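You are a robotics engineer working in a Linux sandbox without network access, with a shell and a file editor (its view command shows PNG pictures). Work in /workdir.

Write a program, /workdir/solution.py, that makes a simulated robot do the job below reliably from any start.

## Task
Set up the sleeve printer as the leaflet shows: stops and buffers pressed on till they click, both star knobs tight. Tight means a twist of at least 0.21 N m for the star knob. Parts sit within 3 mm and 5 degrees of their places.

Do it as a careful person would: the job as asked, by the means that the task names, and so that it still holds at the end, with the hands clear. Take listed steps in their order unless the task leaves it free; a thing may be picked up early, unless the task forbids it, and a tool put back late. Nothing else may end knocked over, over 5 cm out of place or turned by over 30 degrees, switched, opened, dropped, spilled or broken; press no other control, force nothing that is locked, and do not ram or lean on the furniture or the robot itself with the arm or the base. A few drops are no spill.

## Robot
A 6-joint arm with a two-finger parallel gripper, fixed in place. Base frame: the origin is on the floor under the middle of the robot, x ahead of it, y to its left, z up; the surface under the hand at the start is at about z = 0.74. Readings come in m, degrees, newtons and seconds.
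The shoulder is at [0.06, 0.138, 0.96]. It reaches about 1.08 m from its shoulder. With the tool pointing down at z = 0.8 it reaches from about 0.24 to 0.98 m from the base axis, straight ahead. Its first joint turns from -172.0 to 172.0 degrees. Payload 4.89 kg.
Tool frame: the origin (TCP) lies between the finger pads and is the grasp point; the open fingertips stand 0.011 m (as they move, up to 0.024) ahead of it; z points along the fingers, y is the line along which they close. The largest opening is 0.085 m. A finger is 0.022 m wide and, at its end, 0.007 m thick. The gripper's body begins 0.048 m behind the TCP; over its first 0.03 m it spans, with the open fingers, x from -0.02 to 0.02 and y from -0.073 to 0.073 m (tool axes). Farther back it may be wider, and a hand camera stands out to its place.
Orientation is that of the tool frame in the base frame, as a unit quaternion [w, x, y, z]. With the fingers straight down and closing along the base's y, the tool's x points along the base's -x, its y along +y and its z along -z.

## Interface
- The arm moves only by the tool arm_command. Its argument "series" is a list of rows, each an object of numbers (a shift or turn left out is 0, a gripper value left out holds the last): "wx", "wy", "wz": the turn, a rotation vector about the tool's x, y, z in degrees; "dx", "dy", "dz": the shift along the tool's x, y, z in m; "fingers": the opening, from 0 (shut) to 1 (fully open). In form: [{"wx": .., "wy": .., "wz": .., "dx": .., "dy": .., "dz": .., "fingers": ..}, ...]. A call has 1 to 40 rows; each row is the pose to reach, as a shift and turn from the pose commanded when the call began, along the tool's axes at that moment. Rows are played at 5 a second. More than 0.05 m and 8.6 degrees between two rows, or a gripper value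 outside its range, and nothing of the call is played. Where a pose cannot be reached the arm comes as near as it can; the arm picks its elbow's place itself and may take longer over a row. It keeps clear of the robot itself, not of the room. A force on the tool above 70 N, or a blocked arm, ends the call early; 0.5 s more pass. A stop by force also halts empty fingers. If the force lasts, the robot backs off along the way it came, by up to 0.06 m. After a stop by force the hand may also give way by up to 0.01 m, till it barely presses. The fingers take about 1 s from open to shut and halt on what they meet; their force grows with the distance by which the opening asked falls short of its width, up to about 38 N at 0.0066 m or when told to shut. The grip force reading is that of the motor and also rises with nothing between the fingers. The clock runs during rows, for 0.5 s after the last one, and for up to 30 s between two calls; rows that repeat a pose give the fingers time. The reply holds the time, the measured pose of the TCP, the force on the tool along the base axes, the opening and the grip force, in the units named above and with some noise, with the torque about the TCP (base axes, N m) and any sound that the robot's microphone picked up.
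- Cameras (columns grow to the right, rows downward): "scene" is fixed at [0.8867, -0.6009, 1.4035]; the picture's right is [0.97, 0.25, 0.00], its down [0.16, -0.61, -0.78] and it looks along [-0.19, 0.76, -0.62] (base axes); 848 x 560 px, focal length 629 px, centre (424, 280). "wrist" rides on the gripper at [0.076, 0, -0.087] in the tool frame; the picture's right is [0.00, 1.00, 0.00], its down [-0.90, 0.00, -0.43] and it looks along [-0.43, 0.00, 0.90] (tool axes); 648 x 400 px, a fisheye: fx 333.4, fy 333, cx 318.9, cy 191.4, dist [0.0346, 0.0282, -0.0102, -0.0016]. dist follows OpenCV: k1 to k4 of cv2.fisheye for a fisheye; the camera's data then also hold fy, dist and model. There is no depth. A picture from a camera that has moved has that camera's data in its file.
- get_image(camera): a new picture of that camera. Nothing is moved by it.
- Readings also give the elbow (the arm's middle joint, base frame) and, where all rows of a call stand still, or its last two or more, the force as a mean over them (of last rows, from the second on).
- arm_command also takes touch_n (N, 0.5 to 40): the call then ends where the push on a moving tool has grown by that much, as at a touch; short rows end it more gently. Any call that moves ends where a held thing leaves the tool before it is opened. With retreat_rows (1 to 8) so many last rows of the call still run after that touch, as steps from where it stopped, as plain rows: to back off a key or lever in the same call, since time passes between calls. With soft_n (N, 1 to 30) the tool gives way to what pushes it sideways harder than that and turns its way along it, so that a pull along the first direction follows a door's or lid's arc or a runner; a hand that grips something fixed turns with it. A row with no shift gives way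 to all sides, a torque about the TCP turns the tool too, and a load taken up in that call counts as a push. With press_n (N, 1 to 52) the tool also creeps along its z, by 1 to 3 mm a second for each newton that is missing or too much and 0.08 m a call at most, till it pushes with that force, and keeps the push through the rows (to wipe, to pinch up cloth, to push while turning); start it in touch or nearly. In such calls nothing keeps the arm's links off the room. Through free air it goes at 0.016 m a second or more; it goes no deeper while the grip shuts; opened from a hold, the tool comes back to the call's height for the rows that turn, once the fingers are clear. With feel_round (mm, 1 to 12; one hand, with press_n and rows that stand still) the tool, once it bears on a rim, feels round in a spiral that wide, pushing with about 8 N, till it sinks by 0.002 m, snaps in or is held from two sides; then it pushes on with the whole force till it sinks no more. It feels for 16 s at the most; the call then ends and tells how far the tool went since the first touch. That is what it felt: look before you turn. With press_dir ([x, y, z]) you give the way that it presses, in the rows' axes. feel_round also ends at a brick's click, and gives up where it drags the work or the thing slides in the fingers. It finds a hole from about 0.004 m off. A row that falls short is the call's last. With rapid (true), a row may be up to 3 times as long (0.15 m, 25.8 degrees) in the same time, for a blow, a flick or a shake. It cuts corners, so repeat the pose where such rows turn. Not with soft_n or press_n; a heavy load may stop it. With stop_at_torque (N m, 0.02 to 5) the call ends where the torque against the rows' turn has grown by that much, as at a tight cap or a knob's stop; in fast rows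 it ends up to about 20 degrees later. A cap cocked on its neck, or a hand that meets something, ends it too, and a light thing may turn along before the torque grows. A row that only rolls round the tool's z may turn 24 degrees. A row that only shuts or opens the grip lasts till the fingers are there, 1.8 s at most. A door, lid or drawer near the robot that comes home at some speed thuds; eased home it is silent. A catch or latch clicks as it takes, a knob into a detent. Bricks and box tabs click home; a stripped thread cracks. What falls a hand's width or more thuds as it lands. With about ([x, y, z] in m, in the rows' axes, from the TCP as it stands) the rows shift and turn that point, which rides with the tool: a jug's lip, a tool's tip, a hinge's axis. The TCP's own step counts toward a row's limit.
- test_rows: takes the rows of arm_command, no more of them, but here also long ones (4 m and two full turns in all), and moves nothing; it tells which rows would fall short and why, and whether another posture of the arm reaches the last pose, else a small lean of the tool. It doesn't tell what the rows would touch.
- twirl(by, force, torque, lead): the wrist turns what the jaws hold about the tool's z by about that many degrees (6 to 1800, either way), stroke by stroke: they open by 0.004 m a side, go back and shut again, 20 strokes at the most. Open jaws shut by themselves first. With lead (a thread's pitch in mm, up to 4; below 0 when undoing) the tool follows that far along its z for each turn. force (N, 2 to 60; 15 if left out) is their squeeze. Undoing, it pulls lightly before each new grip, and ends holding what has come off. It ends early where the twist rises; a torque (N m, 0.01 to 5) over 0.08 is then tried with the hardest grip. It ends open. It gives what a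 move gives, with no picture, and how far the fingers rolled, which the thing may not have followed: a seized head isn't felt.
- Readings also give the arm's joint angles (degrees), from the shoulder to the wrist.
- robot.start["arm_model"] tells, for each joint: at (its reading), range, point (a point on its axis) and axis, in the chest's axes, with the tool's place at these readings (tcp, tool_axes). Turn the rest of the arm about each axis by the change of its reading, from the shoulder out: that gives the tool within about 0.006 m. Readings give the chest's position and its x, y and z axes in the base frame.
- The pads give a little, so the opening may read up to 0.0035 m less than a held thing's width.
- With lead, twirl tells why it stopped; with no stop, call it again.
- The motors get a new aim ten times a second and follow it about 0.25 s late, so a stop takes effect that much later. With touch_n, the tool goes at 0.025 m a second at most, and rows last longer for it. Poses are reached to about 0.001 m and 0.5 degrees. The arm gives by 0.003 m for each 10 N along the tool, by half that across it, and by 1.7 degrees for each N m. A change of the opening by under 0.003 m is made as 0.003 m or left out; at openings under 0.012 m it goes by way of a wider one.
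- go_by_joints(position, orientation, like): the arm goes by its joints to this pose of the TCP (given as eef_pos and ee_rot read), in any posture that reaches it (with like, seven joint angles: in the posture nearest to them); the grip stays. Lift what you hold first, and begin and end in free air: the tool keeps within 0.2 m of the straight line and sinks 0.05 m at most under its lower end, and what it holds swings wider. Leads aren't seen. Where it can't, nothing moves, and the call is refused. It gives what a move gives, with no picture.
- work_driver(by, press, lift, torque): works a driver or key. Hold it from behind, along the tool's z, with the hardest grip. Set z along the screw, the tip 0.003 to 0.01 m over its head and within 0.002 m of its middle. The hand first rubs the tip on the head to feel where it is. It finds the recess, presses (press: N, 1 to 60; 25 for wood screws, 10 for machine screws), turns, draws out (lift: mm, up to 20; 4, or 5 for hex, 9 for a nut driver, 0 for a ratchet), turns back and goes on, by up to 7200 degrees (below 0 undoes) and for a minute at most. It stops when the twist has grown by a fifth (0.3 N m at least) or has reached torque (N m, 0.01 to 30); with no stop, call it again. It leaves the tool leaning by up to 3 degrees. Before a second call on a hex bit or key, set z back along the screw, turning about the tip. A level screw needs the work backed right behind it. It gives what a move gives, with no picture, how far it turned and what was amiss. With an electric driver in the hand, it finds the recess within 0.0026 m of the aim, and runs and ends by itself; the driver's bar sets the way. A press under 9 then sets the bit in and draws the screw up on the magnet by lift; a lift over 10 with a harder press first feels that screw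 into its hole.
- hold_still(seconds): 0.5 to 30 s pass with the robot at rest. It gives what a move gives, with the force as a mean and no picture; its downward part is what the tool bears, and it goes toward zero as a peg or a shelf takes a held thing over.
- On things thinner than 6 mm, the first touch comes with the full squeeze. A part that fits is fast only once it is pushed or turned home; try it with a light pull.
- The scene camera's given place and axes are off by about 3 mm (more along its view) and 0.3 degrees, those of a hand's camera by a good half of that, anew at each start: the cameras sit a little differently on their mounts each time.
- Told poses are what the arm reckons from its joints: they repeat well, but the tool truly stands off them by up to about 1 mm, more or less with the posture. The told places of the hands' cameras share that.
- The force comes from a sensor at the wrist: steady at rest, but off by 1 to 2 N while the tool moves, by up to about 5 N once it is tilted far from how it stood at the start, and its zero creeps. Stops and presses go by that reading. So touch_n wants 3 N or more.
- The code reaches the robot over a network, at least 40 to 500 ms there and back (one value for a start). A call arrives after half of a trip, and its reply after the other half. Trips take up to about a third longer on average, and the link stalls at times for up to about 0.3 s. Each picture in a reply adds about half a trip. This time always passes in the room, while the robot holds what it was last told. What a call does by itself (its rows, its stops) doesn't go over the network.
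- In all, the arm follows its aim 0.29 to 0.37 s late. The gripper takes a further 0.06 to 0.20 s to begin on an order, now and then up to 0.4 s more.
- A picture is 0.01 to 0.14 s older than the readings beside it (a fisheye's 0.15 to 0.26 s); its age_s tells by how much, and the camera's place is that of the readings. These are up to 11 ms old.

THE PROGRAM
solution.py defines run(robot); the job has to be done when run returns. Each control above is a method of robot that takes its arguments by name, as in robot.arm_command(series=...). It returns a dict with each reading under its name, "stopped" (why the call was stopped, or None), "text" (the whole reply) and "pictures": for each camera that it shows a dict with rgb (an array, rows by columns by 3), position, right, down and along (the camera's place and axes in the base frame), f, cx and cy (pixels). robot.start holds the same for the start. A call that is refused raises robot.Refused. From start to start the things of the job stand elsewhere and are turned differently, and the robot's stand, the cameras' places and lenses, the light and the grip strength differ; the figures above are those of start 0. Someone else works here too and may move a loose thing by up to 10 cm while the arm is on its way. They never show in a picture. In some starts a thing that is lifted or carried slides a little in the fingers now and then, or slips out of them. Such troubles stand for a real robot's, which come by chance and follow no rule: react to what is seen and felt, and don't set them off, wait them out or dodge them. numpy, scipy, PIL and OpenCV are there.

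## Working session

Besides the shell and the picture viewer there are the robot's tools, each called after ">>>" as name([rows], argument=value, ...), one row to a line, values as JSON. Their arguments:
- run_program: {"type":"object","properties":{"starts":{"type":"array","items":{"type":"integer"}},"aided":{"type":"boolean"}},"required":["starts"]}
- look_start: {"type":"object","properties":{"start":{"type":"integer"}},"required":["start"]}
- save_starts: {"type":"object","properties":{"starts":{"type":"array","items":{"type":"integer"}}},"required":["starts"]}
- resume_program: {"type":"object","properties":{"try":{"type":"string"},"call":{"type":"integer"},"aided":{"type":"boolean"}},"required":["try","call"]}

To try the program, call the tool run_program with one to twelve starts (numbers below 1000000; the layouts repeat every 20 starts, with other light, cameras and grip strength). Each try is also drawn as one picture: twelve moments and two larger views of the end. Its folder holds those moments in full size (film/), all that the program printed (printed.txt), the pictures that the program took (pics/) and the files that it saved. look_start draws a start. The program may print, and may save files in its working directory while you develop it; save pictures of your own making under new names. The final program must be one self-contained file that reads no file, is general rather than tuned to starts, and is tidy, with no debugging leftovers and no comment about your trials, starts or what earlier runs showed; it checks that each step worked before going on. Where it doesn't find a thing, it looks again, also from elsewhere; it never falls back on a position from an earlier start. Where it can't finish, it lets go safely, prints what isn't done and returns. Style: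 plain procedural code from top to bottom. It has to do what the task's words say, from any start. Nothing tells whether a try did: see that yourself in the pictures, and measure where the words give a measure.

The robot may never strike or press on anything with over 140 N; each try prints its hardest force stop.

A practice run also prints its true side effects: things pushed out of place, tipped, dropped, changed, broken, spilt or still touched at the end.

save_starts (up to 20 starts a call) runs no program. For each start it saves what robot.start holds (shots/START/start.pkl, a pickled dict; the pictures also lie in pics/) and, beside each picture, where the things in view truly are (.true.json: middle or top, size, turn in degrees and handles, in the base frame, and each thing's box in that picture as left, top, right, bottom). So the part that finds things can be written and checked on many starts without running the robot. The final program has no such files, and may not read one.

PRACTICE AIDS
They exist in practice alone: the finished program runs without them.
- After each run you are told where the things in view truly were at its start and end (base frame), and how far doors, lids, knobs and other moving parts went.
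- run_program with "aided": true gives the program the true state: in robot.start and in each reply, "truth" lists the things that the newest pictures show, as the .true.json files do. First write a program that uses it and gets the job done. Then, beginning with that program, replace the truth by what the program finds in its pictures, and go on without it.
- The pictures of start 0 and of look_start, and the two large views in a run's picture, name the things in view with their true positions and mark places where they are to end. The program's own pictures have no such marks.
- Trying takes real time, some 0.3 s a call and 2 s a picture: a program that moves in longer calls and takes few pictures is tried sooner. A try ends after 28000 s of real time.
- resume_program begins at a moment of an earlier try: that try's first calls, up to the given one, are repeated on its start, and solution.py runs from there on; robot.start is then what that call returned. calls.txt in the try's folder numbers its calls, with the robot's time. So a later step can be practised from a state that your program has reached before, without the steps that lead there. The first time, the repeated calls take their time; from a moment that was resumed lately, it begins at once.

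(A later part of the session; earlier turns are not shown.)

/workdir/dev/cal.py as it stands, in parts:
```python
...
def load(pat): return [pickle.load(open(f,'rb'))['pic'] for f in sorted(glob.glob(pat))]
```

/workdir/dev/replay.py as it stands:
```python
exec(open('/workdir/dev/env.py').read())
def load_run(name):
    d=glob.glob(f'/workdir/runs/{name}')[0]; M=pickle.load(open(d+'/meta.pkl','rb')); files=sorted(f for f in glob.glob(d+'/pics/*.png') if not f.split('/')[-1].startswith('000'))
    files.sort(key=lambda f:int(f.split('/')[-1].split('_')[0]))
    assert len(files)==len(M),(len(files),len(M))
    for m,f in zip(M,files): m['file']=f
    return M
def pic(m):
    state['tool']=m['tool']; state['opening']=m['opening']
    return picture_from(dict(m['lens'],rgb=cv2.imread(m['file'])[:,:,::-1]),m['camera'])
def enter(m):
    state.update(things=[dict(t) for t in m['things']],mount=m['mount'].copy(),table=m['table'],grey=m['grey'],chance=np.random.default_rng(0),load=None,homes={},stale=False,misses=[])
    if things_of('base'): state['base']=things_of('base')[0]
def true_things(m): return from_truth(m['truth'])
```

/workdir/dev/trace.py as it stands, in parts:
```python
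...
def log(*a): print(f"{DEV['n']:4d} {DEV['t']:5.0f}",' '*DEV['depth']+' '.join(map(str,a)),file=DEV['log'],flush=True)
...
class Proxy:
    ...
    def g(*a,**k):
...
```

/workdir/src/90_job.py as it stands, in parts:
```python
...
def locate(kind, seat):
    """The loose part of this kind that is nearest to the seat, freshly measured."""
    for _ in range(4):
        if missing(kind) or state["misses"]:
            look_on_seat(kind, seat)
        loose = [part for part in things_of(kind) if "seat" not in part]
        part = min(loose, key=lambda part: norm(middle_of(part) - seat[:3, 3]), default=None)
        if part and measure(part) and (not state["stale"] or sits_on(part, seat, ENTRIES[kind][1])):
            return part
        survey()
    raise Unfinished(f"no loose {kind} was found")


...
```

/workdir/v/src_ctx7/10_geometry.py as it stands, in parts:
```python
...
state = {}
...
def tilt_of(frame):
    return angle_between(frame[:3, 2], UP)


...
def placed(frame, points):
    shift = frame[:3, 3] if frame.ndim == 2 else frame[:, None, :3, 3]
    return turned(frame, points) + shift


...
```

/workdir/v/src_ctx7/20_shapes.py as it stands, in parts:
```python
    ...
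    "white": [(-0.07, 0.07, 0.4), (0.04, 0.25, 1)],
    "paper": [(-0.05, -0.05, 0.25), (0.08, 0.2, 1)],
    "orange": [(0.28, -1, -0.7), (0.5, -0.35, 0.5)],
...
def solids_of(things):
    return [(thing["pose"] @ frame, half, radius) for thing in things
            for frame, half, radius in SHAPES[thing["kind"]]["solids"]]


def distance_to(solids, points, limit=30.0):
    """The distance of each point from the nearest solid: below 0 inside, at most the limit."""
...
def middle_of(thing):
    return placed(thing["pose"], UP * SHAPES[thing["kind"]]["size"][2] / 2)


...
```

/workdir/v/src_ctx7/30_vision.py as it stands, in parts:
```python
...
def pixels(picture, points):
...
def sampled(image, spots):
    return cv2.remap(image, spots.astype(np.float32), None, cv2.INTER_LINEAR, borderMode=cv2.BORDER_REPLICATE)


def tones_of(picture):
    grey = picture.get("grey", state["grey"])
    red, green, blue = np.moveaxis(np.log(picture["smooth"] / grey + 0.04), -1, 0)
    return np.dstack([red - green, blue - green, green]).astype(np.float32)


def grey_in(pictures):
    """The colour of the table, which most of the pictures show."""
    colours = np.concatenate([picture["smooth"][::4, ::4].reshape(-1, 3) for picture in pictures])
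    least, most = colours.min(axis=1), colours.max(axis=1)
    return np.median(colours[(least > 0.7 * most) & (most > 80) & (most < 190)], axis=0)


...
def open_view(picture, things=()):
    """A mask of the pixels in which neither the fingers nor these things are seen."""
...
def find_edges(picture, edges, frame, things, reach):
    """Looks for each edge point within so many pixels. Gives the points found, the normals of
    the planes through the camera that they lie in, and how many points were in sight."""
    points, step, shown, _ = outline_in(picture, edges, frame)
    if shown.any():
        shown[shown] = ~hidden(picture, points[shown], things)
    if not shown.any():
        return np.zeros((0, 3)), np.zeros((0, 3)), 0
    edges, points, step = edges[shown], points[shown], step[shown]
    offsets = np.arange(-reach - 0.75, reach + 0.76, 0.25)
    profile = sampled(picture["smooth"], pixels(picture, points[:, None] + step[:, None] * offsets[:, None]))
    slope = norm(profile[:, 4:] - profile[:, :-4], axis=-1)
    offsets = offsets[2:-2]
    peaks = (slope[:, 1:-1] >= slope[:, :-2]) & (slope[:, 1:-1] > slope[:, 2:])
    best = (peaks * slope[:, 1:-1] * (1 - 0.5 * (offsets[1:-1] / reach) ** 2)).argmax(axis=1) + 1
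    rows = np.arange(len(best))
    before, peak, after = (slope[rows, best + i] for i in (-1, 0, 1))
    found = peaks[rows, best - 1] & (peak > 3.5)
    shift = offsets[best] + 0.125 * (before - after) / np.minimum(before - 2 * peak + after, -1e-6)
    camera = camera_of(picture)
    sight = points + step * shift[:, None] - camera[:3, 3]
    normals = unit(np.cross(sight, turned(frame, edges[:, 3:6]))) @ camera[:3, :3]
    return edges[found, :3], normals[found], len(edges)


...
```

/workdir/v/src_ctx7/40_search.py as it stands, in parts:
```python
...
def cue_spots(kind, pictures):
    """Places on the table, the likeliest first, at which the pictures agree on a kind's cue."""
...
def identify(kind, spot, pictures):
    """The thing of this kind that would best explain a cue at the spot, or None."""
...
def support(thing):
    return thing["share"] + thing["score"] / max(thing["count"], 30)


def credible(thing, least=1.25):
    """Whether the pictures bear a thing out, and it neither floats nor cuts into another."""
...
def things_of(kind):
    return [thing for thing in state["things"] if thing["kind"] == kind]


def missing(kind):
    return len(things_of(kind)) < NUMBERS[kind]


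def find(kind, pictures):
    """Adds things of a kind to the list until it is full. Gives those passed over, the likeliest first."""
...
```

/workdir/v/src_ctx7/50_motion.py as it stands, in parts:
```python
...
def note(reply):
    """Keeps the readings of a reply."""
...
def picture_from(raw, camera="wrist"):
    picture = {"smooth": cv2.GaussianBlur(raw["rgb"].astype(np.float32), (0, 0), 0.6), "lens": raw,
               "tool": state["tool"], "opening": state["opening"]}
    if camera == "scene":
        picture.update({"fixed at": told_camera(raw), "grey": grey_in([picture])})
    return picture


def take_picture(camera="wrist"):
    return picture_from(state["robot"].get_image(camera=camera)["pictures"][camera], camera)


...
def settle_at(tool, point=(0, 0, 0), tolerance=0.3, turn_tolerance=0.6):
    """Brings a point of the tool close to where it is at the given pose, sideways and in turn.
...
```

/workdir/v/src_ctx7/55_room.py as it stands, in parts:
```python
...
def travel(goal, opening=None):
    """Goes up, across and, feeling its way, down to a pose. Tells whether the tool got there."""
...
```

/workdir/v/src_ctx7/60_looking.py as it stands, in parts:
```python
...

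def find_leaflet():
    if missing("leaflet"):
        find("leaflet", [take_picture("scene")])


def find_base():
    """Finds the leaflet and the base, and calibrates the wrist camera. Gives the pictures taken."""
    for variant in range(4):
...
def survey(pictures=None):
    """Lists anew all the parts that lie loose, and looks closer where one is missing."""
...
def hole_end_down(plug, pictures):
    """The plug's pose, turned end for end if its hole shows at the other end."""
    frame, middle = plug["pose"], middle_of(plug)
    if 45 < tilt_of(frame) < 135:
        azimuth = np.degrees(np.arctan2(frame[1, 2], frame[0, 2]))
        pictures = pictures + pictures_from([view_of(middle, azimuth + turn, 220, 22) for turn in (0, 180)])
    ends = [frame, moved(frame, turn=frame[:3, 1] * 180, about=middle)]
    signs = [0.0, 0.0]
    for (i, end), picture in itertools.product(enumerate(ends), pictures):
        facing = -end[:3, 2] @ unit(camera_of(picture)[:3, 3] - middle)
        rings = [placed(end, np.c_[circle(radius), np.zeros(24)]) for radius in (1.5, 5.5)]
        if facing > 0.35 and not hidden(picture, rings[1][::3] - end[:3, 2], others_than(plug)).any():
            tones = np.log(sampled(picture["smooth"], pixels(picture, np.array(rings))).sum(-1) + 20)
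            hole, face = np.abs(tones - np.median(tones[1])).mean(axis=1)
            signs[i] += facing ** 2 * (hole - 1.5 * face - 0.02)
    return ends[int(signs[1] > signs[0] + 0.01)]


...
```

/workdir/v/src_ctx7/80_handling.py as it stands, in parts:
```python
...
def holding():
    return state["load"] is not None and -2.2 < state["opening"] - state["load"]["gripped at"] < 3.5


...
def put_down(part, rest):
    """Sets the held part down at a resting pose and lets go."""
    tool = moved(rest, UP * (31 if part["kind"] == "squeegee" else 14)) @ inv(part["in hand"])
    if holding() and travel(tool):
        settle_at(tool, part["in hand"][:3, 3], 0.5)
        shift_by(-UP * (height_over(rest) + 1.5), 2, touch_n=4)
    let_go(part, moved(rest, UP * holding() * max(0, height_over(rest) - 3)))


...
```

>>> save_starts(starts=[320,321,322,323,324,325,326,327,328,329,330,331,332,333,334,335,336,337,338,339])

```text
shots/320: start.pkl, pics/000_scene.true.json, pics/000_wrist.true.json
shots/321: start.pkl, pics/000_scene.true.json, pics/000_wrist.true.json
shots/322: start.pkl, pics/000_scene.true.json, pics/000_wrist.true.json
shots/323: start.pkl, pics/000_scene.true.json, pics/000_wrist.true.json
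shots/324: start.pkl, pics/000_scene.true.json, pics/000_wrist.true.json
shots/325: start.pkl, pics/000_scene.true.json, pics/000_wrist.true.json
shots/326: start.pkl, pics/000_scene.true.json, pics/000_wrist.true.json
shots/327: start.pkl, pics/000_scene.true.json, pics/000_wrist.true.json
shots/328: start.pkl, pics/000_scene.true.json, pics/000_wrist.true.json
shots/329: start.pkl, pics/000_scene.true.json, pics/000_wrist.true.json
shots/330: start.pkl, pics/000_scene.true.json, pics/000_wrist.true.json
shots/331: start.pkl, pics/000_scene.true.json, pics/000_wrist.true.json
shots/332: start.pkl, pics/000_scene.true.json, pics/000_wrist.true.json
shots/333: start.pkl, pics/000_scene.true.json, pics/000_wrist.true.json
shots/334: start.pkl, pics/000_scene.true.json, pics/000_wrist.true.json
shots/335: start.pkl, pics/000_scene.true.json, pics/000_wrist.true.json
shots/336: start.pkl, pics/000_scene.true.json, pics/000_wrist.true.json
shots/337: start.pkl, pics/000_scene.true.json, pics/000_wrist.true.json
shots/338: start.pkl, pics/000_scene.true.json, pics/000_wrist.true.json
shots/339: start.pkl, pics/000_scene.true.json, pics/000_wrist.true.json
```

>>> save_starts(starts=[340,341,342,343,344,345,346,347,348,349,350,351,352,353,354,355,356,357,358,359])

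```text
shots/340: start.pkl, pics/000_scene.true.json, pics/000_wrist.true.json
shots/341: start.pkl, pics/000_scene.true.json, pics/000_wrist.true.json
shots/342: start.pkl, pics/000_scene.true.json, pics/000_wrist.true.json
shots/343: start.pkl, pics/000_scene.true.json, pics/000_wrist.true.json
shots/344: start.pkl, pics/000_scene.true.json, pics/000_wrist.true.json
shots/345: start.pkl, pics/000_scene.true.json, pics/000_wrist.true.json
shots/346: start.pkl, pics/000_scene.true.json, pics/000_wrist.true.json
shots/347: start.pkl, pics/000_scene.true.json, pics/000_wrist.true.json
shots/348: start.pkl, pics/000_scene.true.json, pics/000_wrist.true.json
shots/349: start.pkl, pics/000_scene.true.json, pics/000_wrist.true.json
shots/350: start.pkl, pics/000_scene.true.json, pics/000_wrist.true.json
shots/351: start.pkl, pics/000_scene.true.json, pics/000_wrist.true.json
shots/352: start.pkl, pics/000_scene.true.json, pics/000_wrist.true.json
shots/353: start.pkl, pics/000_scene.true.json, pics/000_wrist.true.json
shots/354: start.pkl, pics/000_scene.true.json, pics/000_wrist.true.json
shots/355: start.pkl, pics/000_scene.true.json, pics/000_wrist.true.json
shots/356: start.pkl, pics/000_scene.true.json, pics/000_wrist.true.json
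shots/357: start.pkl, pics/000_scene.true.json, pics/000_wrist.true.json
shots/358: start.pkl, pics/000_scene.true.json, pics/000_wrist.true.json
shots/359: start.pkl, pics/000_scene.true.json, pics/000_wrist.true.json
```

```bash
cd /workdir; cat > dev/t31.py <<'E'
import cv2,numpy as np,glob,pickle
R=[]
for d in sorted(glob.glob('/workdir/shots/*')):
    S=pickle.load(open(d+'/start.pkl','rb')); r=[d.split('/')[-1]]
    for c in('scene','wrist'):
        im=S['pictures'][c]['rgb'].reshape(-1,3)
        r+=[*np.percentile(im.max(1),(25,50,75,95)).round().astype(int).tolist(),'|']
    R.append(r)
R.sort(key=lambda r:r[3]); print(len(R))
for r in R[:10]+R[-4:]: print(*r)
R.sort(key=lambda r:r[8]); print()
for r in R[:8]+R[-4:]: print(*r)
E
python3 dev/t31.py; python3 - <<'E'
import cv2,numpy as np,glob
fs=sorted(glob.glob('/workdir/runs/025_start160/pics/*.png'))
sel=[f for f in fs if int(f.split('/')[-1].split('_')[0])<40][::3][:12]
ims=[cv2.resize(cv2.imread(f),(424,262)) for f in sel]
for f,i in zip(sel,ims): cv2.putText(i,f.split('/')[-1],(5,20),0,.6,(0,0,255),2)
while len(ims)%4: ims.append(ims[0]*0)
cv2.imwrite('/workdir/v/dark.png',np.vstack([np.hstack(ims[i:i+4]) for i in range(0,len(ims),4)]))
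E
```

```text
80
160 18 34 40 56 | 43 77 95 140 |
354 66 99 121 165 | 54 92 109 186 |
334 78 105 124 173 | 88 106 134 177 |
328 71 106 126 178 | 76 111 144 191 |
358 74 105 126 191 | 60 94 118 179 |
310 71 110 127 177 | 99 116 147 174 |
9 60 110 128 168 | 108 133 163 202 |
13 78 112 130 175 | 118 144 180 239 |
340 77 116 131 170 | 102 129 162 204 |
312 66 114 134 171 | 93 118 151 191 |
345 86 136 174 229 | 65 108 137 163 |
325 68 148 177 220 | 73 124 140 204 |
329 90 155 185 217 | 137 171 207 248 |
346 114 161 191 237 | 111 138 169 217 |

160 18 34 40 56 | 43 77 95 140 |
316 68 119 139 178 | 44 79 95 149 |
341 71 121 151 209 | 49 78 96 144 |
356 68 120 148 196 | 52 88 103 157 |
306 95 125 147 189 | 49 91 105 155 |
359 91 119 137 192 | 66 90 108 163 |
336 82 129 153 198 | 47 90 108 163 |
354 66 99 121 165 | 54 92 109 186 |
11 78 122 147 186 | 113 137 179 228 |
333 86 132 154 202 | 121 153 179 224 |
13 78 112 130 175 | 118 144 180 239 |
329 90 155 185 217 | 137 171 207 248 |
```

View /workdir/v/dark.png

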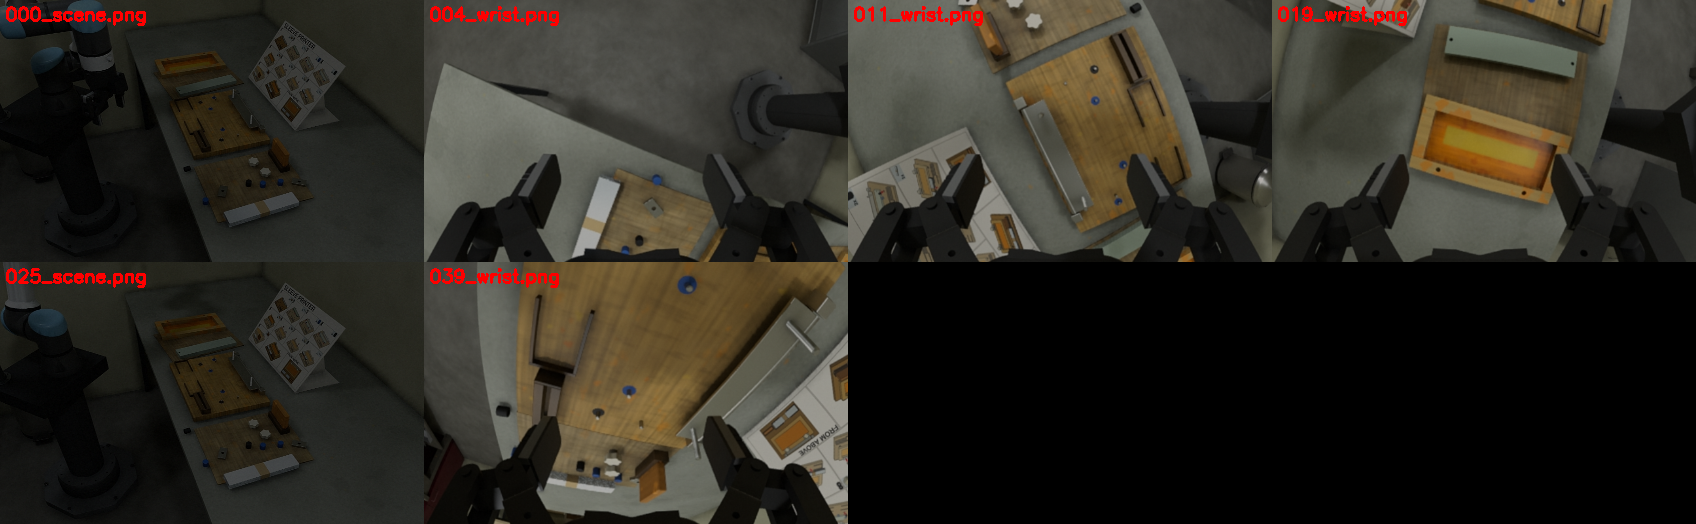

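```bash
cd /workdir; python3 - <<'E'
p='src/30_vision.py'; s=open(p).read()
old='''    return np.median(colours[(least > 0.7 * most) & (most > 80) & (most < 190)], axis=0)
'''
new='''    brightness = most / np.percentile(most, 75)
    return np.median(colours[(least > 0.7 * most) & (brightness > 0.55) & (brightness < 1.3)], axis=0)
'''
assert old in s; open(p,'w').write(s.replace(old,new))
E
cat dev/aid.py | head -30; cat > dev/t32.py <<'E'
exec(open('/workdir/dev/replay.py').read())
import json
np.set_printoptions(suppress=True,precision=1)
def old(pictures):
    colours = np.concatenate([picture["smooth"][::4, ::4].reshape(-1, 3) for picture in pictures])
    least, most = colours.min(axis=1), colours.max(axis=1)
    return np.median(colours[(least > 0.7 * most) & (most > 80) & (most < 190)], axis=0)
for d in sorted(glob.glob('/workdir/shots/*'))[int(sys.argv[1])::2]:
    S=pickle.load(open(d+'/start.pkl','rb')); state.clear(); state.update(things=[],table=740.,chance=np.random.default_rng(0),clicks=0,grey=None); note(S)
    p=picture_from(S['pictures']['scene'],'scene'); T=json.load(open(d+'/pics/000_scene.true.json'))
    T=T if isinstance(T,list) else next(v for v in T.values() if isinstance(v,list))
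    t=[t for t in T if 'leaflet' in t['name']]
    dd=find('leaflet',[p]); L=things_of('leaflet')
    print(d.split('/')[-1],old([p]),p['grey'],'FOUND' if L else 'MISSING',*[(middle_of(l).round(),round(support(l),2),round(l['colour'],2)) for l in (L+dd)[:1]],t and t[0]['centre'],flush=True)
E
python3 dev/t32.py 0 > v/a.txt 2>&1 & python3 dev/t32.py 1 > v/b.txt 2>&1; wait; cat v/a.txt v/b.txt | sed -E 's/array|np.float64//g'
```

```text
# ---- dev helpers (not in the final program)
import pickle, time
np.set_printoptions(suppress=True, precision=2, linewidth=200)
NAMES = {'printer base':'base','printing bed':'bed','orange screen':'screen','clamp plate':'plate','small squeegee':'squeegee','blank sleeve pack':'pack','register stop':'stop','rubber buffer':'buffer','star knob':'knob','press parts board':'board'}
def from_truth(truth):
    out=[]
    for t in truth:
        if t['name'] in NAMES:
            k=NAMES[t['name']]; c=np.array(t['centre'])*1000; c[2]-=t['size'][2]*500
            out.append(dict(kind=k,pose=pose(c,UP*t['yaw']),tilt=t['tilt']))
    return out
def pp(T): return f"{T[:3,3].round(2)} {turn_of(T).round(2)}"
def brief(r):
    keep=[l for l in r['text'].split('\n') if not l.startswith(('joint','elbow','chest','ee_rot'))]
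    return ' | '.join(keep)+(' STOP '+str(r['stopped']) if r['stopped'] else '')
def goto(T,opening=None,step=45.):
    ok=follow(way_between(state['tool'],T,step),opening)
    if not ok: print('goto failed',pp(T),pp(state['tool']))
    return ok
def hop(T,opening=None,z=900,step=45.):
    a=state['tool']; a2=moved(a,UP*max(0,z-a[2,3])); b2=moved(T,UP*max(0,z-T[2,3]))
    ok=follow(way_between(a,a2,step)+way_between(a2,b2,step)+way_between(b2,T,step),opening)
    if not ok: print('hop failed',pp(T),pp(state['tool']))
def save(name,obj): pickle.dump(obj,open(name+'.pkl','wb'))
def slim(p): return {k:v for k,v in p.items() if k not in('rgb','smooth')}
def dev_calibrate(base):
    pics=[]; c=placed(base['pose'],[0,0,DECK])
    radial=np.degrees(np.arctan2(c[1],c[0]-60))+180
    for az,lean in [(-135,0),(-135,-35),(-45,20),(-45,-30),(45,20),(45,-30),(135,0),(135,-35)]:
        T=view_of(c,radial+az,260,lean); goto(T); pics.append(take_picture())
0 [136.  139.9 118.8] [136.5 140.4 119.2] FOUND (([787., 512., 868.]), (2.09), (0.97)) []
10 [126.8 124.9 102.4] [124.6 121.9 100. ] FOUND (([759., 592., 872.]), (1.93), (0.96)) []
12 [129.9 130.8 110.2] [128.2 129.2 109. ] FOUND (([832., 268., 863.]), (1.84), (0.97)) []
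14 [116.6 122.6 106.7] [112.8 118.5 103.2] FOUND (([919., 449., 864.]), (1.98), (0.97)) []
16 [136.2 142.  125.1] [139.9 146.3 128.3] FOUND (([806., 520., 866.]), (1.56), (0.84)) []
17 [150.2 145.  115.6] [153.7 148.4 117.8] FOUND (([630., 435., 874.]), (1.4), (0.67)) [0.644, 0.44, 0.873]
19 [109.5 112.3 104.6] [110.1 112.9 105. ] FOUND (([825., 299., 869.]), (1.88), (1.0)) []
3 [159.9 152.1 120.9] [165.4 156.6 123.7] FOUND (([745., 393., 869.]), (1.85), (0.93)) []
301 [139.7 148.4 132. ] [141.2 149.8 133. ] FOUND (([869., 407., 865.]), (1.94), (0.96)) []
303 [134.9 134.5 110. ] [135.4 134.9 110.4] FOUND (([738., 387., 869.]), (1.99), (0.98)) []
305 [134.3 129.2 104.3] [134.4 129.3 104.4] FOUND (([901., 260., 867.]), (1.52), (0.66)) []
307 [126.4 126.7 104.7] [126.  126.3 104.3] FOUND (([837., 460., 871.]), (1.73), (0.87)) []
309 [144.2 142.6 134.8] [145.3 143.8 135.6] FOUND (([806., 375., 870.]), (1.2), (0.61)) []
311 [124.1 127.  109.5] [121.9 124.9 108. ] FOUND (([899., 414., 867.]), (1.66), (0.89)) []
313 [139.4 146.6 130.9] [144.1 151.  135.1] FOUND (([850., 430., 866.]), (1.6), (0.76)) []
315 [124.2 127.9 105. ] [122.5 126.4 103.7] FOUND (([892., 467., 867.]), (1.54), (0.65)) []
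317 [144.9 139.4 112.6] [146.  140.3 113.4] FOUND (([635., 443., 864.]), (1.58), (0.78)) [0.644, 0.44, 0.873]
320 [131.9 133.2 113.5] [131.4 132.6 113.2] FOUND (([787., 515., 874.]), (1.78), (0.84)) []
322 [127.1 126.8 108. ] [127.8 127.3 108.6] FOUND (([889., 256., 871.]), (1.77), (0.98)) []
324 [127.2 123.1  99.1] [124.7 120.9  98. ] FOUND (([895., 405., 865.]), (1.89), (0.96)) []
326 [129.4 128.3 106.3] [130.  128.8 106.7] FOUND (([900., 326., 871.]), (1.64), (0.82)) []
328 [118.3 119.5 103.3] [112.7 113.1  99.3] FOUND (([671., 419., 867.]), (1.76), (0.92)) []
330 [130.4 132.9 114.5] [131.2 133.8 115. ] FOUND (([770., 592., 870.]), (1.7), (0.83)) []
332 [133.9 134.1 109.9] [133.7 134.  109.8] FOUND (([834., 261., 875.]), (1.51), (0.74)) []
334 [113.8 113.5  90.6] [108.5 107.7  86.8] FOUND (([902., 452., 869.]), (1.84), (0.98)) []
336 [135.8 135.3 110.1] [137.9 137.1 111.2] FOUND (([ 984., -282.,  875.]), (1.15), (0.89)) []
338 [136.2 129.5 106.4] [145.7 138.3 113.9] FOUND (([846., 387., 869.]), (1.83), (1.0)) []
340 [124.2 122.1  98. ] [121.8 120.   96.4] FOUND (([784., 511., 865.]), (2.0), (0.9)) []
342 [131.1 132.1 116.3] [131.6 132.6 116.9] FOUND (([889., 255., 871.]), (1.69), (0.92)) []
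344 [134.  131.9 111.2] [134.1 132.  111.3] FOUND (([894., 403., 866.]), (1.76), (0.9)) []
346 [150.2 145.8 120.3] [173.4 168.6 137. ] FOUND (([900., 314., 865.]), (1.67), (0.83)) []
348 [138.3 132.7 106.4] [138.7 133.  106.6] MISSING (([-85., 371., 874.]), (0.54), (0.22)) [0.686, 0.424, 0.873]
350 [127.3 125.1 106.4] [125.4 123.6 105. ] FOUND (([773., 562., 875.]), (1.64), (0.7)) []
352 [138.4 132.6 109. ] [138.7 132.9 109.2] FOUND (([828., 271., 866.]), (1.53), (0.82)) []
354 [114.6 110.4  90.7] [105.9 102.   84. ] FOUND (([901., 448., 859.]), (1.91), (1.0)) []
356 [133.9 132.  111.3] [134.7 132.9 111.8] FOUND (([792., 514., 868.]), (1.94), (0.98)) []
358 [114.2 114.5  99.1] [109.  109.3  94.9] FOUND (([837., 391., 875.]), (1.74), (0.98)) []
4 [130.7 120.7 102.9] [132.  122.  103.9] FOUND (([892., 405., 868.]), (2.01), (0.98)) []
6 [146.7 140.3 113. ] [148.3 142.3 114.7] FOUND (([912., 329., 871.]), (1.7), (0.8)) []
8 [119.9 125.7 108.3] [117.6 123.7 106.6] FOUND (([669., 425., 875.]), (1.68), (0.81)) []
1 [124.3 122.5  99.3] [126.  124.5 100.6] FOUND (([872., 402., 872.]), (1.8), (0.98)) []
11 [130.8 133.4 113. ] [131.2 134.  113.3] FOUND (([893., 414., 873.]), (1.77), (0.92)) []
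13 [118.7 121.2 108.2] [113.9 116.6 104.1] FOUND (([846., 433., 874.]), (1.57), (0.83)) []
15 [138.9 147.2 131.7] [143.1 151.1 135.5] FOUND (([886., 481., 868.]), (1.91), (1.0)) []
160 [65.8 76.8 81.9] [36.4 37.6 31.4] FOUND (([780., 516., 871.]), (1.98), (0.99)) []
18 [125.6 133.1 119. ] [125.7 133.3 119.1] FOUND (([839., 390., 872.]), (1.71), (0.93)) []
2 [148.2 147.  125.7] [151.7 151.  128.4] FOUND (([891., 253., 866.]), (1.59), (0.8)) []
300 [150.8 151.1 126.4] [156.3 158.2 131.7] FOUND (([785., 506., 871.]), (1.89), (0.89)) []
302 [130.  132.7 116. ] [130.7 133.4 116.7] FOUND (([896., 245., 870.]), (1.7), (0.86)) []
304 [131.4 129.  109.1] [131.8 129.6 109.5] FOUND (([906., 395., 876.]), (1.79), (0.84)) []
306 [128.6 128.  112.5] [128.7 128.1 112.6] FOUND (([904., 323., 871.]), (1.66), (0.89)) []
308 [120.6 125.5 104.8] [118.5 123.4 103.6] FOUND (([678., 417., 875.]), (1.7), (0.86)) []
310 [118.2 120.3  98.1] [114.6 116.1  96. ] FOUND (([772., 592., 865.]), (1.9), (0.97)) []
312 [125.4 126.4 109.8] [123.  124.1 108. ] FOUND (([845., 272., 863.]), (1.92), (0.73)) [0.852, 0.275, 0.873]
314 [129.3 126.7 102.2] [129.9 127.3 102.6] FOUND (([909., 457., 866.]), (1.85), (0.97)) []
316 [128.5 127.8 102.7] [127.7 126.9 102.1] FOUND (([790., 500., 867.]), (1.63), (0.7)) []
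318 [121.7 119.3 104.5] [123.7 121.3 105.8] FOUND (([845., 386., 872.]), (1.93), (1.0)) []
321 [130.  124.9 104.5] [128.8 123.7 103.5] FOUND (([864., 403., 880.]), (1.68), (0.9)) []
323 [147.2 142.9 115. ] [147.7 143.4 115.3] FOUND (([742., 400., 879.]), (1.83), (0.74)) [0.757, 0.391, 0.873]
325 [157.8 162.6 140.9] [162.4 167.1 144.4] FOUND (([905., 282., 866.]), (1.79), (0.86)) []
327 [136.8 135.  113.9] [136.6 134.8 113.7] FOUND (([839., 465., 872.]), (1.75), (0.91)) []
329 [147.5 143.  116.3] [175.5 168.6 134.7] FOUND (([804., 391., 866.]), (1.59), (0.66)) [0.815, 0.393, 0.873]
331 [131.1 130.5 114.2] [129.9 129.6 113.4] FOUND (([900., 410., 874.]), (1.55), (0.84)) []
333 [134.5 140.1 128.5] [136.9 142.9 130.5] FOUND (([847., 427., 870.]), (1.55), (0.78)) []
335 [147.4 148.8 131.2] [150.6 152.5 133.9] FOUND (([890., 485., 866.]), (1.89), (0.95)) []
337 [133.9 135.9 115.1] [134.2 136.2 115.3] FOUND (([625., 419., 870.]), (1.48), (0.62)) [0.644, 0.44, 0.873]
339 [124.7 128.4 113.5] [130.3 133.6 117. ] FOUND (([824., 301., 874.]), (1.71), (0.99)) []
341 [128.9 133.4 120.6] [131.3 135.4 122.4] FOUND (([861., 390., 865.]), (1.65), (0.7)) []
343 [123.6 126.6 108.6] [121.3 124.4 107.3] FOUND (([734., 388., 867.]), (1.82), (0.99)) []
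345 [138.  135.3 111.4] [147.1 144.8 118.6] FOUND (([901., 273., 868.]), (1.69), (0.92)) []
347 [137.7 137.3 117.5] [138.9 138.2 118.3] FOUND (([837., 456., 864.]), (1.93), (0.95)) []
349 [138.5 138.8 116.4] [138.7 139.  116.6] FOUND (([794., 381., 870.]), (1.68), (0.7)) []
351 [137.8 136.1 112.9] [139.5 137.6 113.9] FOUND (([897., 410., 862.]), (1.83), (0.89)) []
353 [130.5 126.4 102.2] [131.8 127.6 103.3] FOUND (([852., 429., 866.]), (1.75), (0.93)) []
355 [123.6 117.   96.7] [120.3 114.   94.2] FOUND (([888., 478., 866.]), (1.98), (0.99)) []
357 [135.  134.8 114.7] [135.6 135.2 115.2] FOUND (([629., 434., 869.]), (1.61), (0.78)) []
359 [118.  124.7 109.8] [116.5 123.3 109.1] FOUND (([817., 294., 863.]), (2.06), (1.0)) []
5 [124.7 128.9 114.1] [124.6 128.8 114.1] FOUND (([908., 276., 861.]), (1.54), (0.95)) []
7 [145.1 144.1 119.6] [146.4 145.7 120.6] FOUND (([837., 456., 869.]), (1.88), (0.85)) []
9 [121.9 121.2 100.6] [119.7 119.4  98.5] FOUND (([795., 392., 862.]), (1.64), (0.79)) []
```

```bash
cd /workdir; python3 - <<'E'
import cv2,numpy as np
ims=[cv2.imread(f'/workdir/shots/{s}/pics/000_scene.png') for s in (336,348,309,337)]
cv2.imwrite('/workdir/v/l.png',np.vstack([np.hstack(ims[:2]),np.hstack(ims[2:])]))
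E
```

```text
(no output)
```

View /workdir/v/l.png

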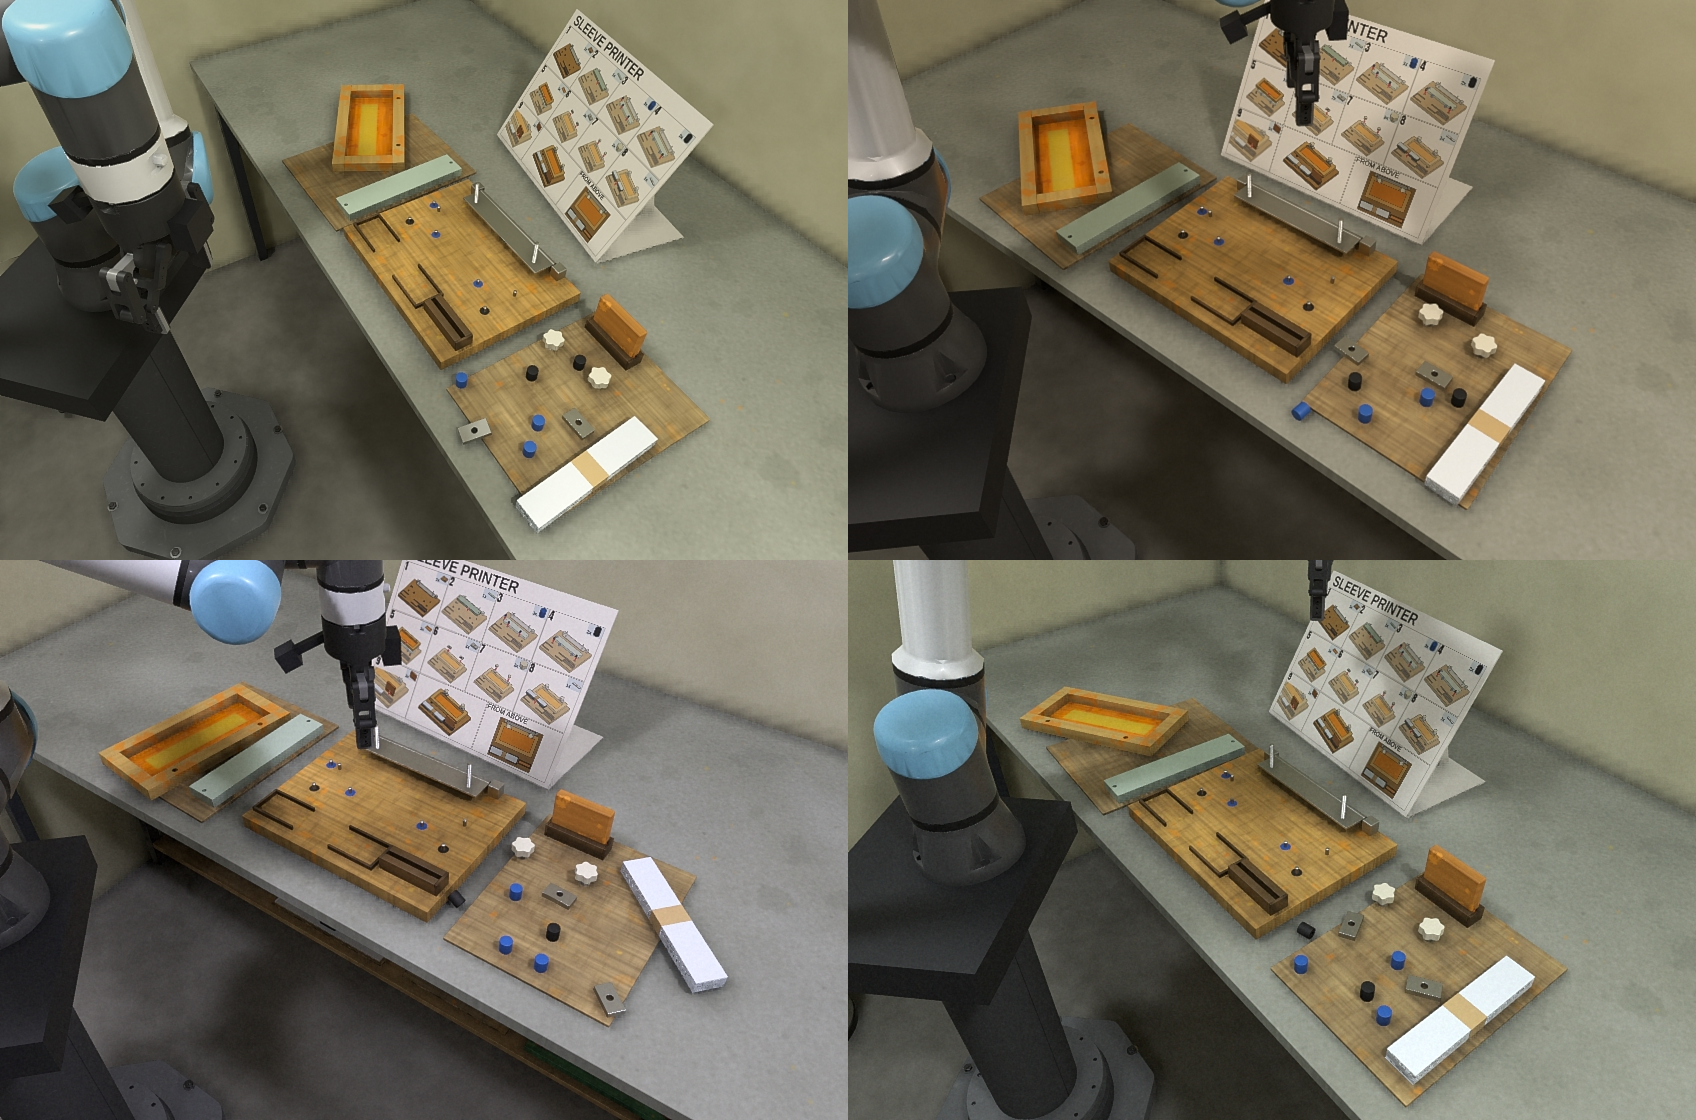

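```bash
cd /workdir; cat > dev/t33.py <<'E'
exec(open('/workdir/dev/replay.py').read())
np.set_printoptions(suppress=True,precision=1)
def old(pictures):
    colours = np.concatenate([picture["smooth"][::4, ::4].reshape(-1, 3) for picture in pictures])
    least, most = colours.min(axis=1), colours.max(axis=1)
    return np.median(colours[(least > 0.7 * most) & (most > 80) & (most < 190)], axis=0)
for d in sorted(glob.glob('/workdir/runs/025_*'))[int(sys.argv[1])::2]:
    M=load_run(d.split('/')[-1]); enter(M[0]); state['things']=[]
    W=[pic(m) for m in M[:11] if m['camera']=='wrist'][:9]; S=[pic(m) for m in M[:12] if m['camera']=='scene']
    state['grey']=grey_in(W); tr=[t['centre'] for m in M for t in m['truth'] if 'leaflet' in t['name']][:1]
    print(d[-3:],len(W),len(S),old(W),state['grey'],tr)
    for tag,P in (('S',S),('W',W),('B',W+S)):
        t0=time.time(); G=[identify('leaflet',s,P) for s in cue_spots('leaflet',P)[:5]]
        print('  ',tag,*[f"{middle_of(g).round()}t{tilt_of(g['pose']):.0f} {support(g):.2f}/{g['colour']:.1f}/{g['score']:.0f}" for g in G if g],f'{time.time()-t0:.0f}s',flush=True)
E
python3 dev/t33.py 0 > v/a.txt 2>&1 & python3 dev/t33.py 1 > v/b.txt 2>&1; wait; cat v/a.txt v/b.txt | sed -E 's/ +/ /g'
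```

```text
116 9 1 [112.9 108. 94.1] [109.3 104.4 91.1] [[0.806, 0.516, 0.873]]
 S [791. 518. 870.]t60 1.52/0.7/99 [ 824. -172. 863.]t60 0.74/0.2/10 0s
 W [ 962. -317. 871.]t60 0.96/0.9/54 [983. 177. 879.]t60 0.76/0.6/10 [743. 504. 875.]t60 0.34/0.4/1 [145. 474. 875.]t60 0.23/0.1/-14 1s
 B [ 961. -316. 870.]t60 0.97/0.9/54 [791. 518. 870.]t60 1.52/0.7/99 [155. 506. 876.]t60 0.15/0.0/-41 1s
160 9 2 [ 98.3 100. 90.4] [81.6 82.9 73.5] [[0.797, 0.518, 0.873]]
 S [780. 516. 871.]t60 1.97/1.0/296 [ 821. -153. 882.]t60 0.31/0.1/18 0s
 W [ 980. -340. 866.]t60 0.85/1.0/45 [757. 490. 870.]t60 0.38/0.5/12 [ 57. 589. 872.]t60 0.56/0.3/20 1s
 B [ 980. -340. 866.]t60 0.84/1.0/46 [784. 504. 882.]t60 1.55/0.7/295 [189. 455. 867.]t60 0.38/0.2/20 1s
163 9 1 [124.6 118. 98.9] [127.2 120.5 101. ] [[0.757, 0.391, 0.873]]
 S [743. 392. 869.]t60 1.65/0.8/115 [ 852. -285. 876.]t60 0.13/0.3/-21 [-170. 453. 876.]t60 0.72/0.1/15 0s
 W [ 948. -448. 881.]t60 1.09/0.8/35 [902. 394. 875.]t60 0.58/0.7/31 [841. 265. 877.]t60 0.68/0.7/21 1s
 B [ 915. -416. 877.]t60 0.76/0.5/30 [740. 381. 873.]t60 1.51/0.7/136 [-197. 487. 873.]t60 0.65/0.1/17 1s
172 9 1 [116.1 114.1 98.3] [116.7 114.6 98.8] [[0.852, 0.275, 0.873]]
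 S [831. 276. 867.]t60 1.70/0.8/123 [831. 276. 867.]t60 1.71/0.8/122 [ 830. -296. 875.]t60 0.49/0.3/10 [-203. 525. 874.]t60 0.71/0.1/11 1s
 W [ 967. -467. 875.]t60 1.13/0.9/32 [838. 262. 875.]t60 1.76/0.9/106 [1079. -37. 879.]t60 0.53/0.9/6 [ 161. 1089. 876.]t60 0.31/0.0/-2 [247. 92. 869.]t60 0.81/0.4/63 1s
 B [1009. -509. 875.]t60 0.67/0.7/19 [832. 271. 867.]t60 1.11/0.7/129 [ 158. 1090. 870.]t60 0.26/0.0/-2 [-207. 531. 871.]t60 0.68/0.1/11 1s
174 9 1 [116.4 122.7 114.1] [116.9 123.3 114.5] [[0.918, 0.463, 0.873]]
 S [916. 450. 876.]t60 1.85/1.0/144 [1123. -321. 875.]t60 0.80/0.6/15 0s
 W [1038. -329. 872.]t60 1.10/0.8/52 [880. 416. 877.]t60 0.50/0.5/15 [ 93. 620. 875.]t60 0.65/0.5/23 1s
 B [1074. -365. 871.]t60 0.86/0.7/51 [914. 455. 872.]t60 1.51/0.9/120 [ 93. 621. 874.]t60 0.69/0.5/24 1s
132 9 1 [127.9 126.1 110.1] [129.5 127.9 111.4] [[0.852, 0.275, 0.873]]
 S [828. 274. 869.]t60 1.75/1.0/136 [ 831. -233. 870.]t60 0.44/0.2/-1 [1271. 393. 875.]t60 0.34/0.2/-11 [1116. 525. 880.]t60 0.13/0.5/-15 1s
 W [ 963. -467. 879.]t60 1.03/0.9/34 [835. 261. 876.]t60 1.84/0.9/61 [168. 580. 877.]t60 -0.06/0.2/-33 [ 164. 1069. 875.]t60 0.15/0.3/-3 [245. 98. 880.]t60 0.78/0.4/50 1s
 B [ 960. -465. 875.]t60 0.75/0.6/25 [835. 260. 876.]t60 1.31/0.7/127 [224. 496. 873.]t60 -0.08/0.1/-66 [ 152. 1039. 878.]t60 0.25/0.3/-2 1s
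161 9 1 [121. 113. 92.6] [120.9 112.9 92.5] [[0.881, 0.411, 0.873]]
 S [860. 411. 877.]t60 1.78/0.9/133 [ 777. -285. 876.]t60 0.37/0.1/0 0s
 W [1102. -325. 869.]t60 0.54/0.9/10 [888. 360. 874.]t60 0.54/0.7/11 [970. 206. 875.]t60 0.52/0.3/-3 [399. 472. 874.]t60 0.36/0.0/-0 1s
 B [860. 411. 876.]t60 1.77/0.9/132 [ 983. -342. 872.]t60 0.68/0.5/40 [337. 613. 875.]t60 0.30/0.0/-26 1s
167 9 1 [126.5 123.5 106.7] [127.8 124.9 107.7] [[0.855, 0.458, 0.873]]
 S [ 874. -117. 874.]t60 0.39/0.4/1 [841. 447. 878.]t60 1.68/0.8/85 0s
 W [ 983. -346. 871.]t60 0.91/0.9/47 [856. 390. 878.]t60 0.47/0.5/10 [221. 607. 875.]t60 0.21/0.1/-30 1s
 B [ 962. -325. 874.]t60 0.77/0.7/60 [840. 446. 878.]t60 1.75/0.8/114 [195. 582. 875.]t60 0.19/0.1/-32 1s
173 9 1 [111.6 109. 93.9] [109.9 107.2 92.4] [[0.861, 0.432, 0.873]]
 S [140. 703. 874.]t60 0.47/0.3/12 [ 716. -234. 908.]t60 0.94/0.4/19 [844. 429. 871.]t60 1.44/0.6/70 0s
 W [ 855. -216. 870.]t60 0.88/0.7/53 [807. 440. 877.]t60 0.65/0.7/21 [241. 401. 871.]t60 0.72/0.5/25 1s
 B [ 962. -324. 873.]t60 0.59/0.7/27 [843. 426. 874.]t60 1.59/0.7/109 [ 99. 542. 869.]t60 0.60/0.2/19 1s
178 9 1 [122.2 111.3 91. ] [123. 112.1 91.6] [[0.852, 0.403, 0.873]]
 S [834. 392. 868.]t60 1.70/0.9/134 [ 900. -183. 872.]t60 0.54/0.4/10 0s
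 W [ 956. -214. 875.]t60 0.37/0.8/10 [839. 343. 882.]t60 0.71/0.8/22 [153. 498. 879.]t60 -0.04/0.1/-43 [302. 134. 877.]t60 0.57/0.3/38 1s
 B [ 949. -207. 870.]t60 0.46/0.7/12 [833. 385. 871.]t60 1.20/0.6/79 [131. 539. 872.]t60 -0.03/0.1/-60 1s
```

```bash
cd /workdir; cat > dev/t34.py <<'E'
exec(open('/workdir/dev/replay.py').read())
np.set_printoptions(suppress=True,precision=2)
def S_of(d):
    S=pickle.load(open(d+'/start.pkl','rb')); state.clear(); state.update(things=[],table=740.,chance=np.random.default_rng(0),clicks=0,grey=None); note(S)
    return picture_from(S['pictures']['scene'],'scene')
D=sorted(glob.glob('/workdir/shots/*')); ref={}; T=[]
for d in D:
    n=int(d.split('/')[-1])
    if n<20: p=S_of(d); find('leaflet',[p]); ref[n]=things_of('leaflet')[0]['pose']
for d in D:
    n=int(d.split('/')[-1]); p=S_of(d)
    g=placed(ref[n%20],np.mgrid[-190:190:10,-140:140:10,2:3].reshape(3,-1).T)
    t=sampled(tones_of(p),pixels(p,g)[None])[0]; t=t[t[:,2]>np.percentile(t[:,2],60)]; T.append(np.median(t,0))
T=np.array(T); print(np.percentile(T,(0,5,50,95,100),axis=0)); pickle.dump(ref,open('/workdir/dev/leaf.pkl','wb'))
E
python3 dev/t34.py; cat > dev/t35.py <<'E'
exec(open('/workdir/dev/replay.py').read())
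np.set_printoptions(suppress=True,precision=1)
def old(pictures):
    colours = np.concatenate([picture["smooth"][::4, ::4].reshape(-1, 3) for picture in pictures])
    least, most = colours.min(axis=1), colours.max(axis=1)
    return np.median(colours[(least > 0.7 * most) & (most > 80) & (most < 190)], axis=0),np.percentile(most,(50,75,90))
for d in sorted(glob.glob('/workdir/runs/025_*')):
    M=load_run(d.split('/')[-1]); enter([m for m in M if m['n']>62][0])
    W=[pic(m) for m in M[:11] if m['camera']=='wrist'][:9]
    g=np.mgrid[200:1200:10,-500:800:10,740:741].reshape(3,-1).T; dist=distance_to(solids_of(state['things']),g,200); g=g[(dist>20)&(dist<120)]
    C=[]
    for p in W:
        u=pixels(p,g)[None]; ok=sampled(open_view(p,state['things']),u)[0]>.99; C.append(sampled(p['smooth'],u)[0][ok])
    C=np.concatenate(C); C=C[C.min(1)>.7*C.max(1)]
    print(d[-3:],'old',*old(W),'new',grey_in(W),'table',np.percentile(C[:,1],(25,50,75)))
E
python3 dev/t35.py
```

```text
[[0.01 0.04 0.27]
 [0.01 0.06 0.31]
 [0.02 0.09 0.4 ]
 [0.03 0.12 0.54]
 [0.04 0.13 0.65]]
116 old [112.9 108.   94.1] [101.  133.5 156.8] new [109.3 104.4  91.1] table [ 85.5 106.7 125.8]
132 old [127.9 126.1 110.1] [125.6 158.4 187.9] new [129.5 127.9 111.4] table [105.5 126.1 155.1]
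160 old [ 98.3 100.   90.4] [ 76.9 101.8 121. ] new [81.6 82.9 73.5] table [ 68.4  82.4 101.4]
161 old [121.  113.   92.6] [114.8 145.4 179.3] new [120.9 112.9  92.5] table [ 94.2 119.  137.2]
163 old [124.6 118.   98.9] [121.  155.8 182.4] new [127.2 120.5 101. ] table [ 97.4 123.9 141.1]
167 old [126.5 123.5 106.7] [120.5 152.8 181.4] new [127.8 124.9 107.7] table [108.6 130.4 149.6]
172 old [116.1 114.1  98.3] [112.7 149.1 182. ] new [116.7 114.6  98.8] table [ 98.7 116.5 147.4]
173 old [111.6 109.   93.9] [104.3 134.  160.6] new [109.9 107.2  92.4] table [ 95.  113.2 130.7]
174 old [116.4 122.7 114.1] [113.5 147.8 173.6] new [116.9 123.3 114.5] table [106.1 127.2 150.8]
178 old [122.2 111.3  91. ] [117.8 150.5 183.2] new [123.  112.1  91.6] table [100.6 117.3 138.2]
```

```bash
cd /workdir; python3 - <<'E'
def sub(p,old,new):
    p='src/'+p; s=open(p).read(); assert s.count(old)==1,(p,old,s.count(old)); open(p,'w').write(s.replace(old,new))
sub('20_shapes.py','"paper": [(-0.05, -0.05, 0.25), (0.08, 0.2, 1)]','"paper": [(-0.02, 0.05, 0.18), (0.07, 0.2, 1)]')
sub('30_vision.py','''def tones_of(picture):
    grey = picture.get("grey", state["grey"])
    red, green, blue = np.moveaxis(np.log(picture["smooth"] / grey + 0.04), -1, 0)
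''','''def grey_of(picture):
    return picture.get("grey", state["grey"])


def tones_of(picture):
    red, green, blue = np.moveaxis(np.log(picture["smooth"] / grey_of(picture) + 0.04), -1, 0)
''')
sub('30_vision.py','(peak > 3.5)','(peak > grey_of(picture).mean() / 33)')
sub('60_looking.py','''            tones = np.log(sampled(picture["smooth"], pixels(picture, np.array(rings))).sum(-1) + 20)
''','''            colours = sampled(picture["smooth"], pixels(picture, np.array(rings)))
            tones = np.log(colours.sum(-1) + grey_of(picture).mean() / 6)
''')
sub('60_looking.py','''def find_leaflet():
    if missing("leaflet"):
        find("leaflet", [take_picture("scene")])
''','''def find_leaflet():
    """Lists the leaflet where the scene camera has shown it best so far."""
    guesses, state["things"] = things_of("leaflet"), []
    pictures = [take_picture("scene")]
    guesses += [identify("leaflet", spot, pictures) for spot in cue_spots("leaflet", pictures)[:8]]
    state["things"] = sorted(filter(credible, filter(None, guesses)), key=support)[-1:]
''')
# locate: use the last survey too
sub('90_job.py','''    for _ in range(4):
        if missing(kind) or state["misses"]:
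''','''    for again in range(7):
        if again:
            survey()
        if missing(kind) or state["misses"]:
''')
sub('90_job.py','''            return part
        survey()
''','''            return part
''')
sub('80_handling.py','''    if holding() and travel(tool):
        settle_at(tool, part["in hand"][:3, 3], 0.5)
''','''    if state["opening"] > 4 and travel(tool):
        settle_at(tool, part["in hand"][:3, 3], 0.5)
''')
E
cat > dev/t32.py <<'E'
exec(open('/workdir/dev/replay.py').read())
np.set_printoptions(suppress=True,precision=1)
ref=pickle.load(open('/workdir/dev/leaf.pkl','rb')); R=[]
for d in sorted(glob.glob('/workdir/shots/*')):
    n=int(d.split('/')[-1]); S=pickle.load(open(d+'/start.pkl','rb')); state.clear(); state.update(things=[],table=740.,chance=np.random.default_rng(0),clicks=0,grey=None); note(S)
    p=picture_from(S['pictures']['scene'],'scene')
    G=[g for g in (identify("leaflet", spot, [p]) for spot in cue_spots("leaflet", [p])[:8]) if g]
    ok=[norm(g['pose'][:3,3]-ref[n%20][:3,3])<60 for g in G]
    R.append((n,max([support(g) for g,o in zip(G,ok) if o and credible(g)],default=0),max([support(g) for g,o in zip(G,ok) if not o],default=0)))
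print('true',[(r[0],round(r[1],2)) for r in sorted(R,key=lambda r:r[1])[:8]]); print('false',[(r[0],round(r[2],2)) for r in sorted(R,key=lambda r:-r[2])[:6]])
E
python3 dev/t32.py | sed 's/np.float64//g'; sed -n 36,50p src/90_job.py
```

```text
true [(348, 0), (309, (1.21)), (337, (1.49)), (17, (1.5)), (305, (1.52)), (5, (1.52)), (13, (1.54)), (331, (1.56))]
false [(19, (1.09)), (305, (0.97)), (323, (0.95)), (357, (0.92)), (329, (0.9)), (17, (0.9))]
        if again:
            survey()
        if missing(kind) or state["misses"]:
            look_on_seat(kind, seat)
        loose = [part for part in things_of(kind) if "seat" not in part]
        part = min(loose, key=lambda part: norm(middle_of(part) - seat[:3, 3]), default=None)
        if part and measure(part) and (not state["stale"] or sits_on(part, seat, ENTRIES[kind][1])):
            return part
    raise Unfinished(f"no loose {kind} was found")


def turned_plate(seat):
    """The plate under a knob's seat if it has been knocked askew since it was put on, else None."""
    plate = min(things_of("plate"), key=lambda plate: norm(middle_of(plate) - seat[:3, 3]))
    return plate if measure(plate) and not sits_on(plate, moved(seat, -UP * 9)) else None
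```

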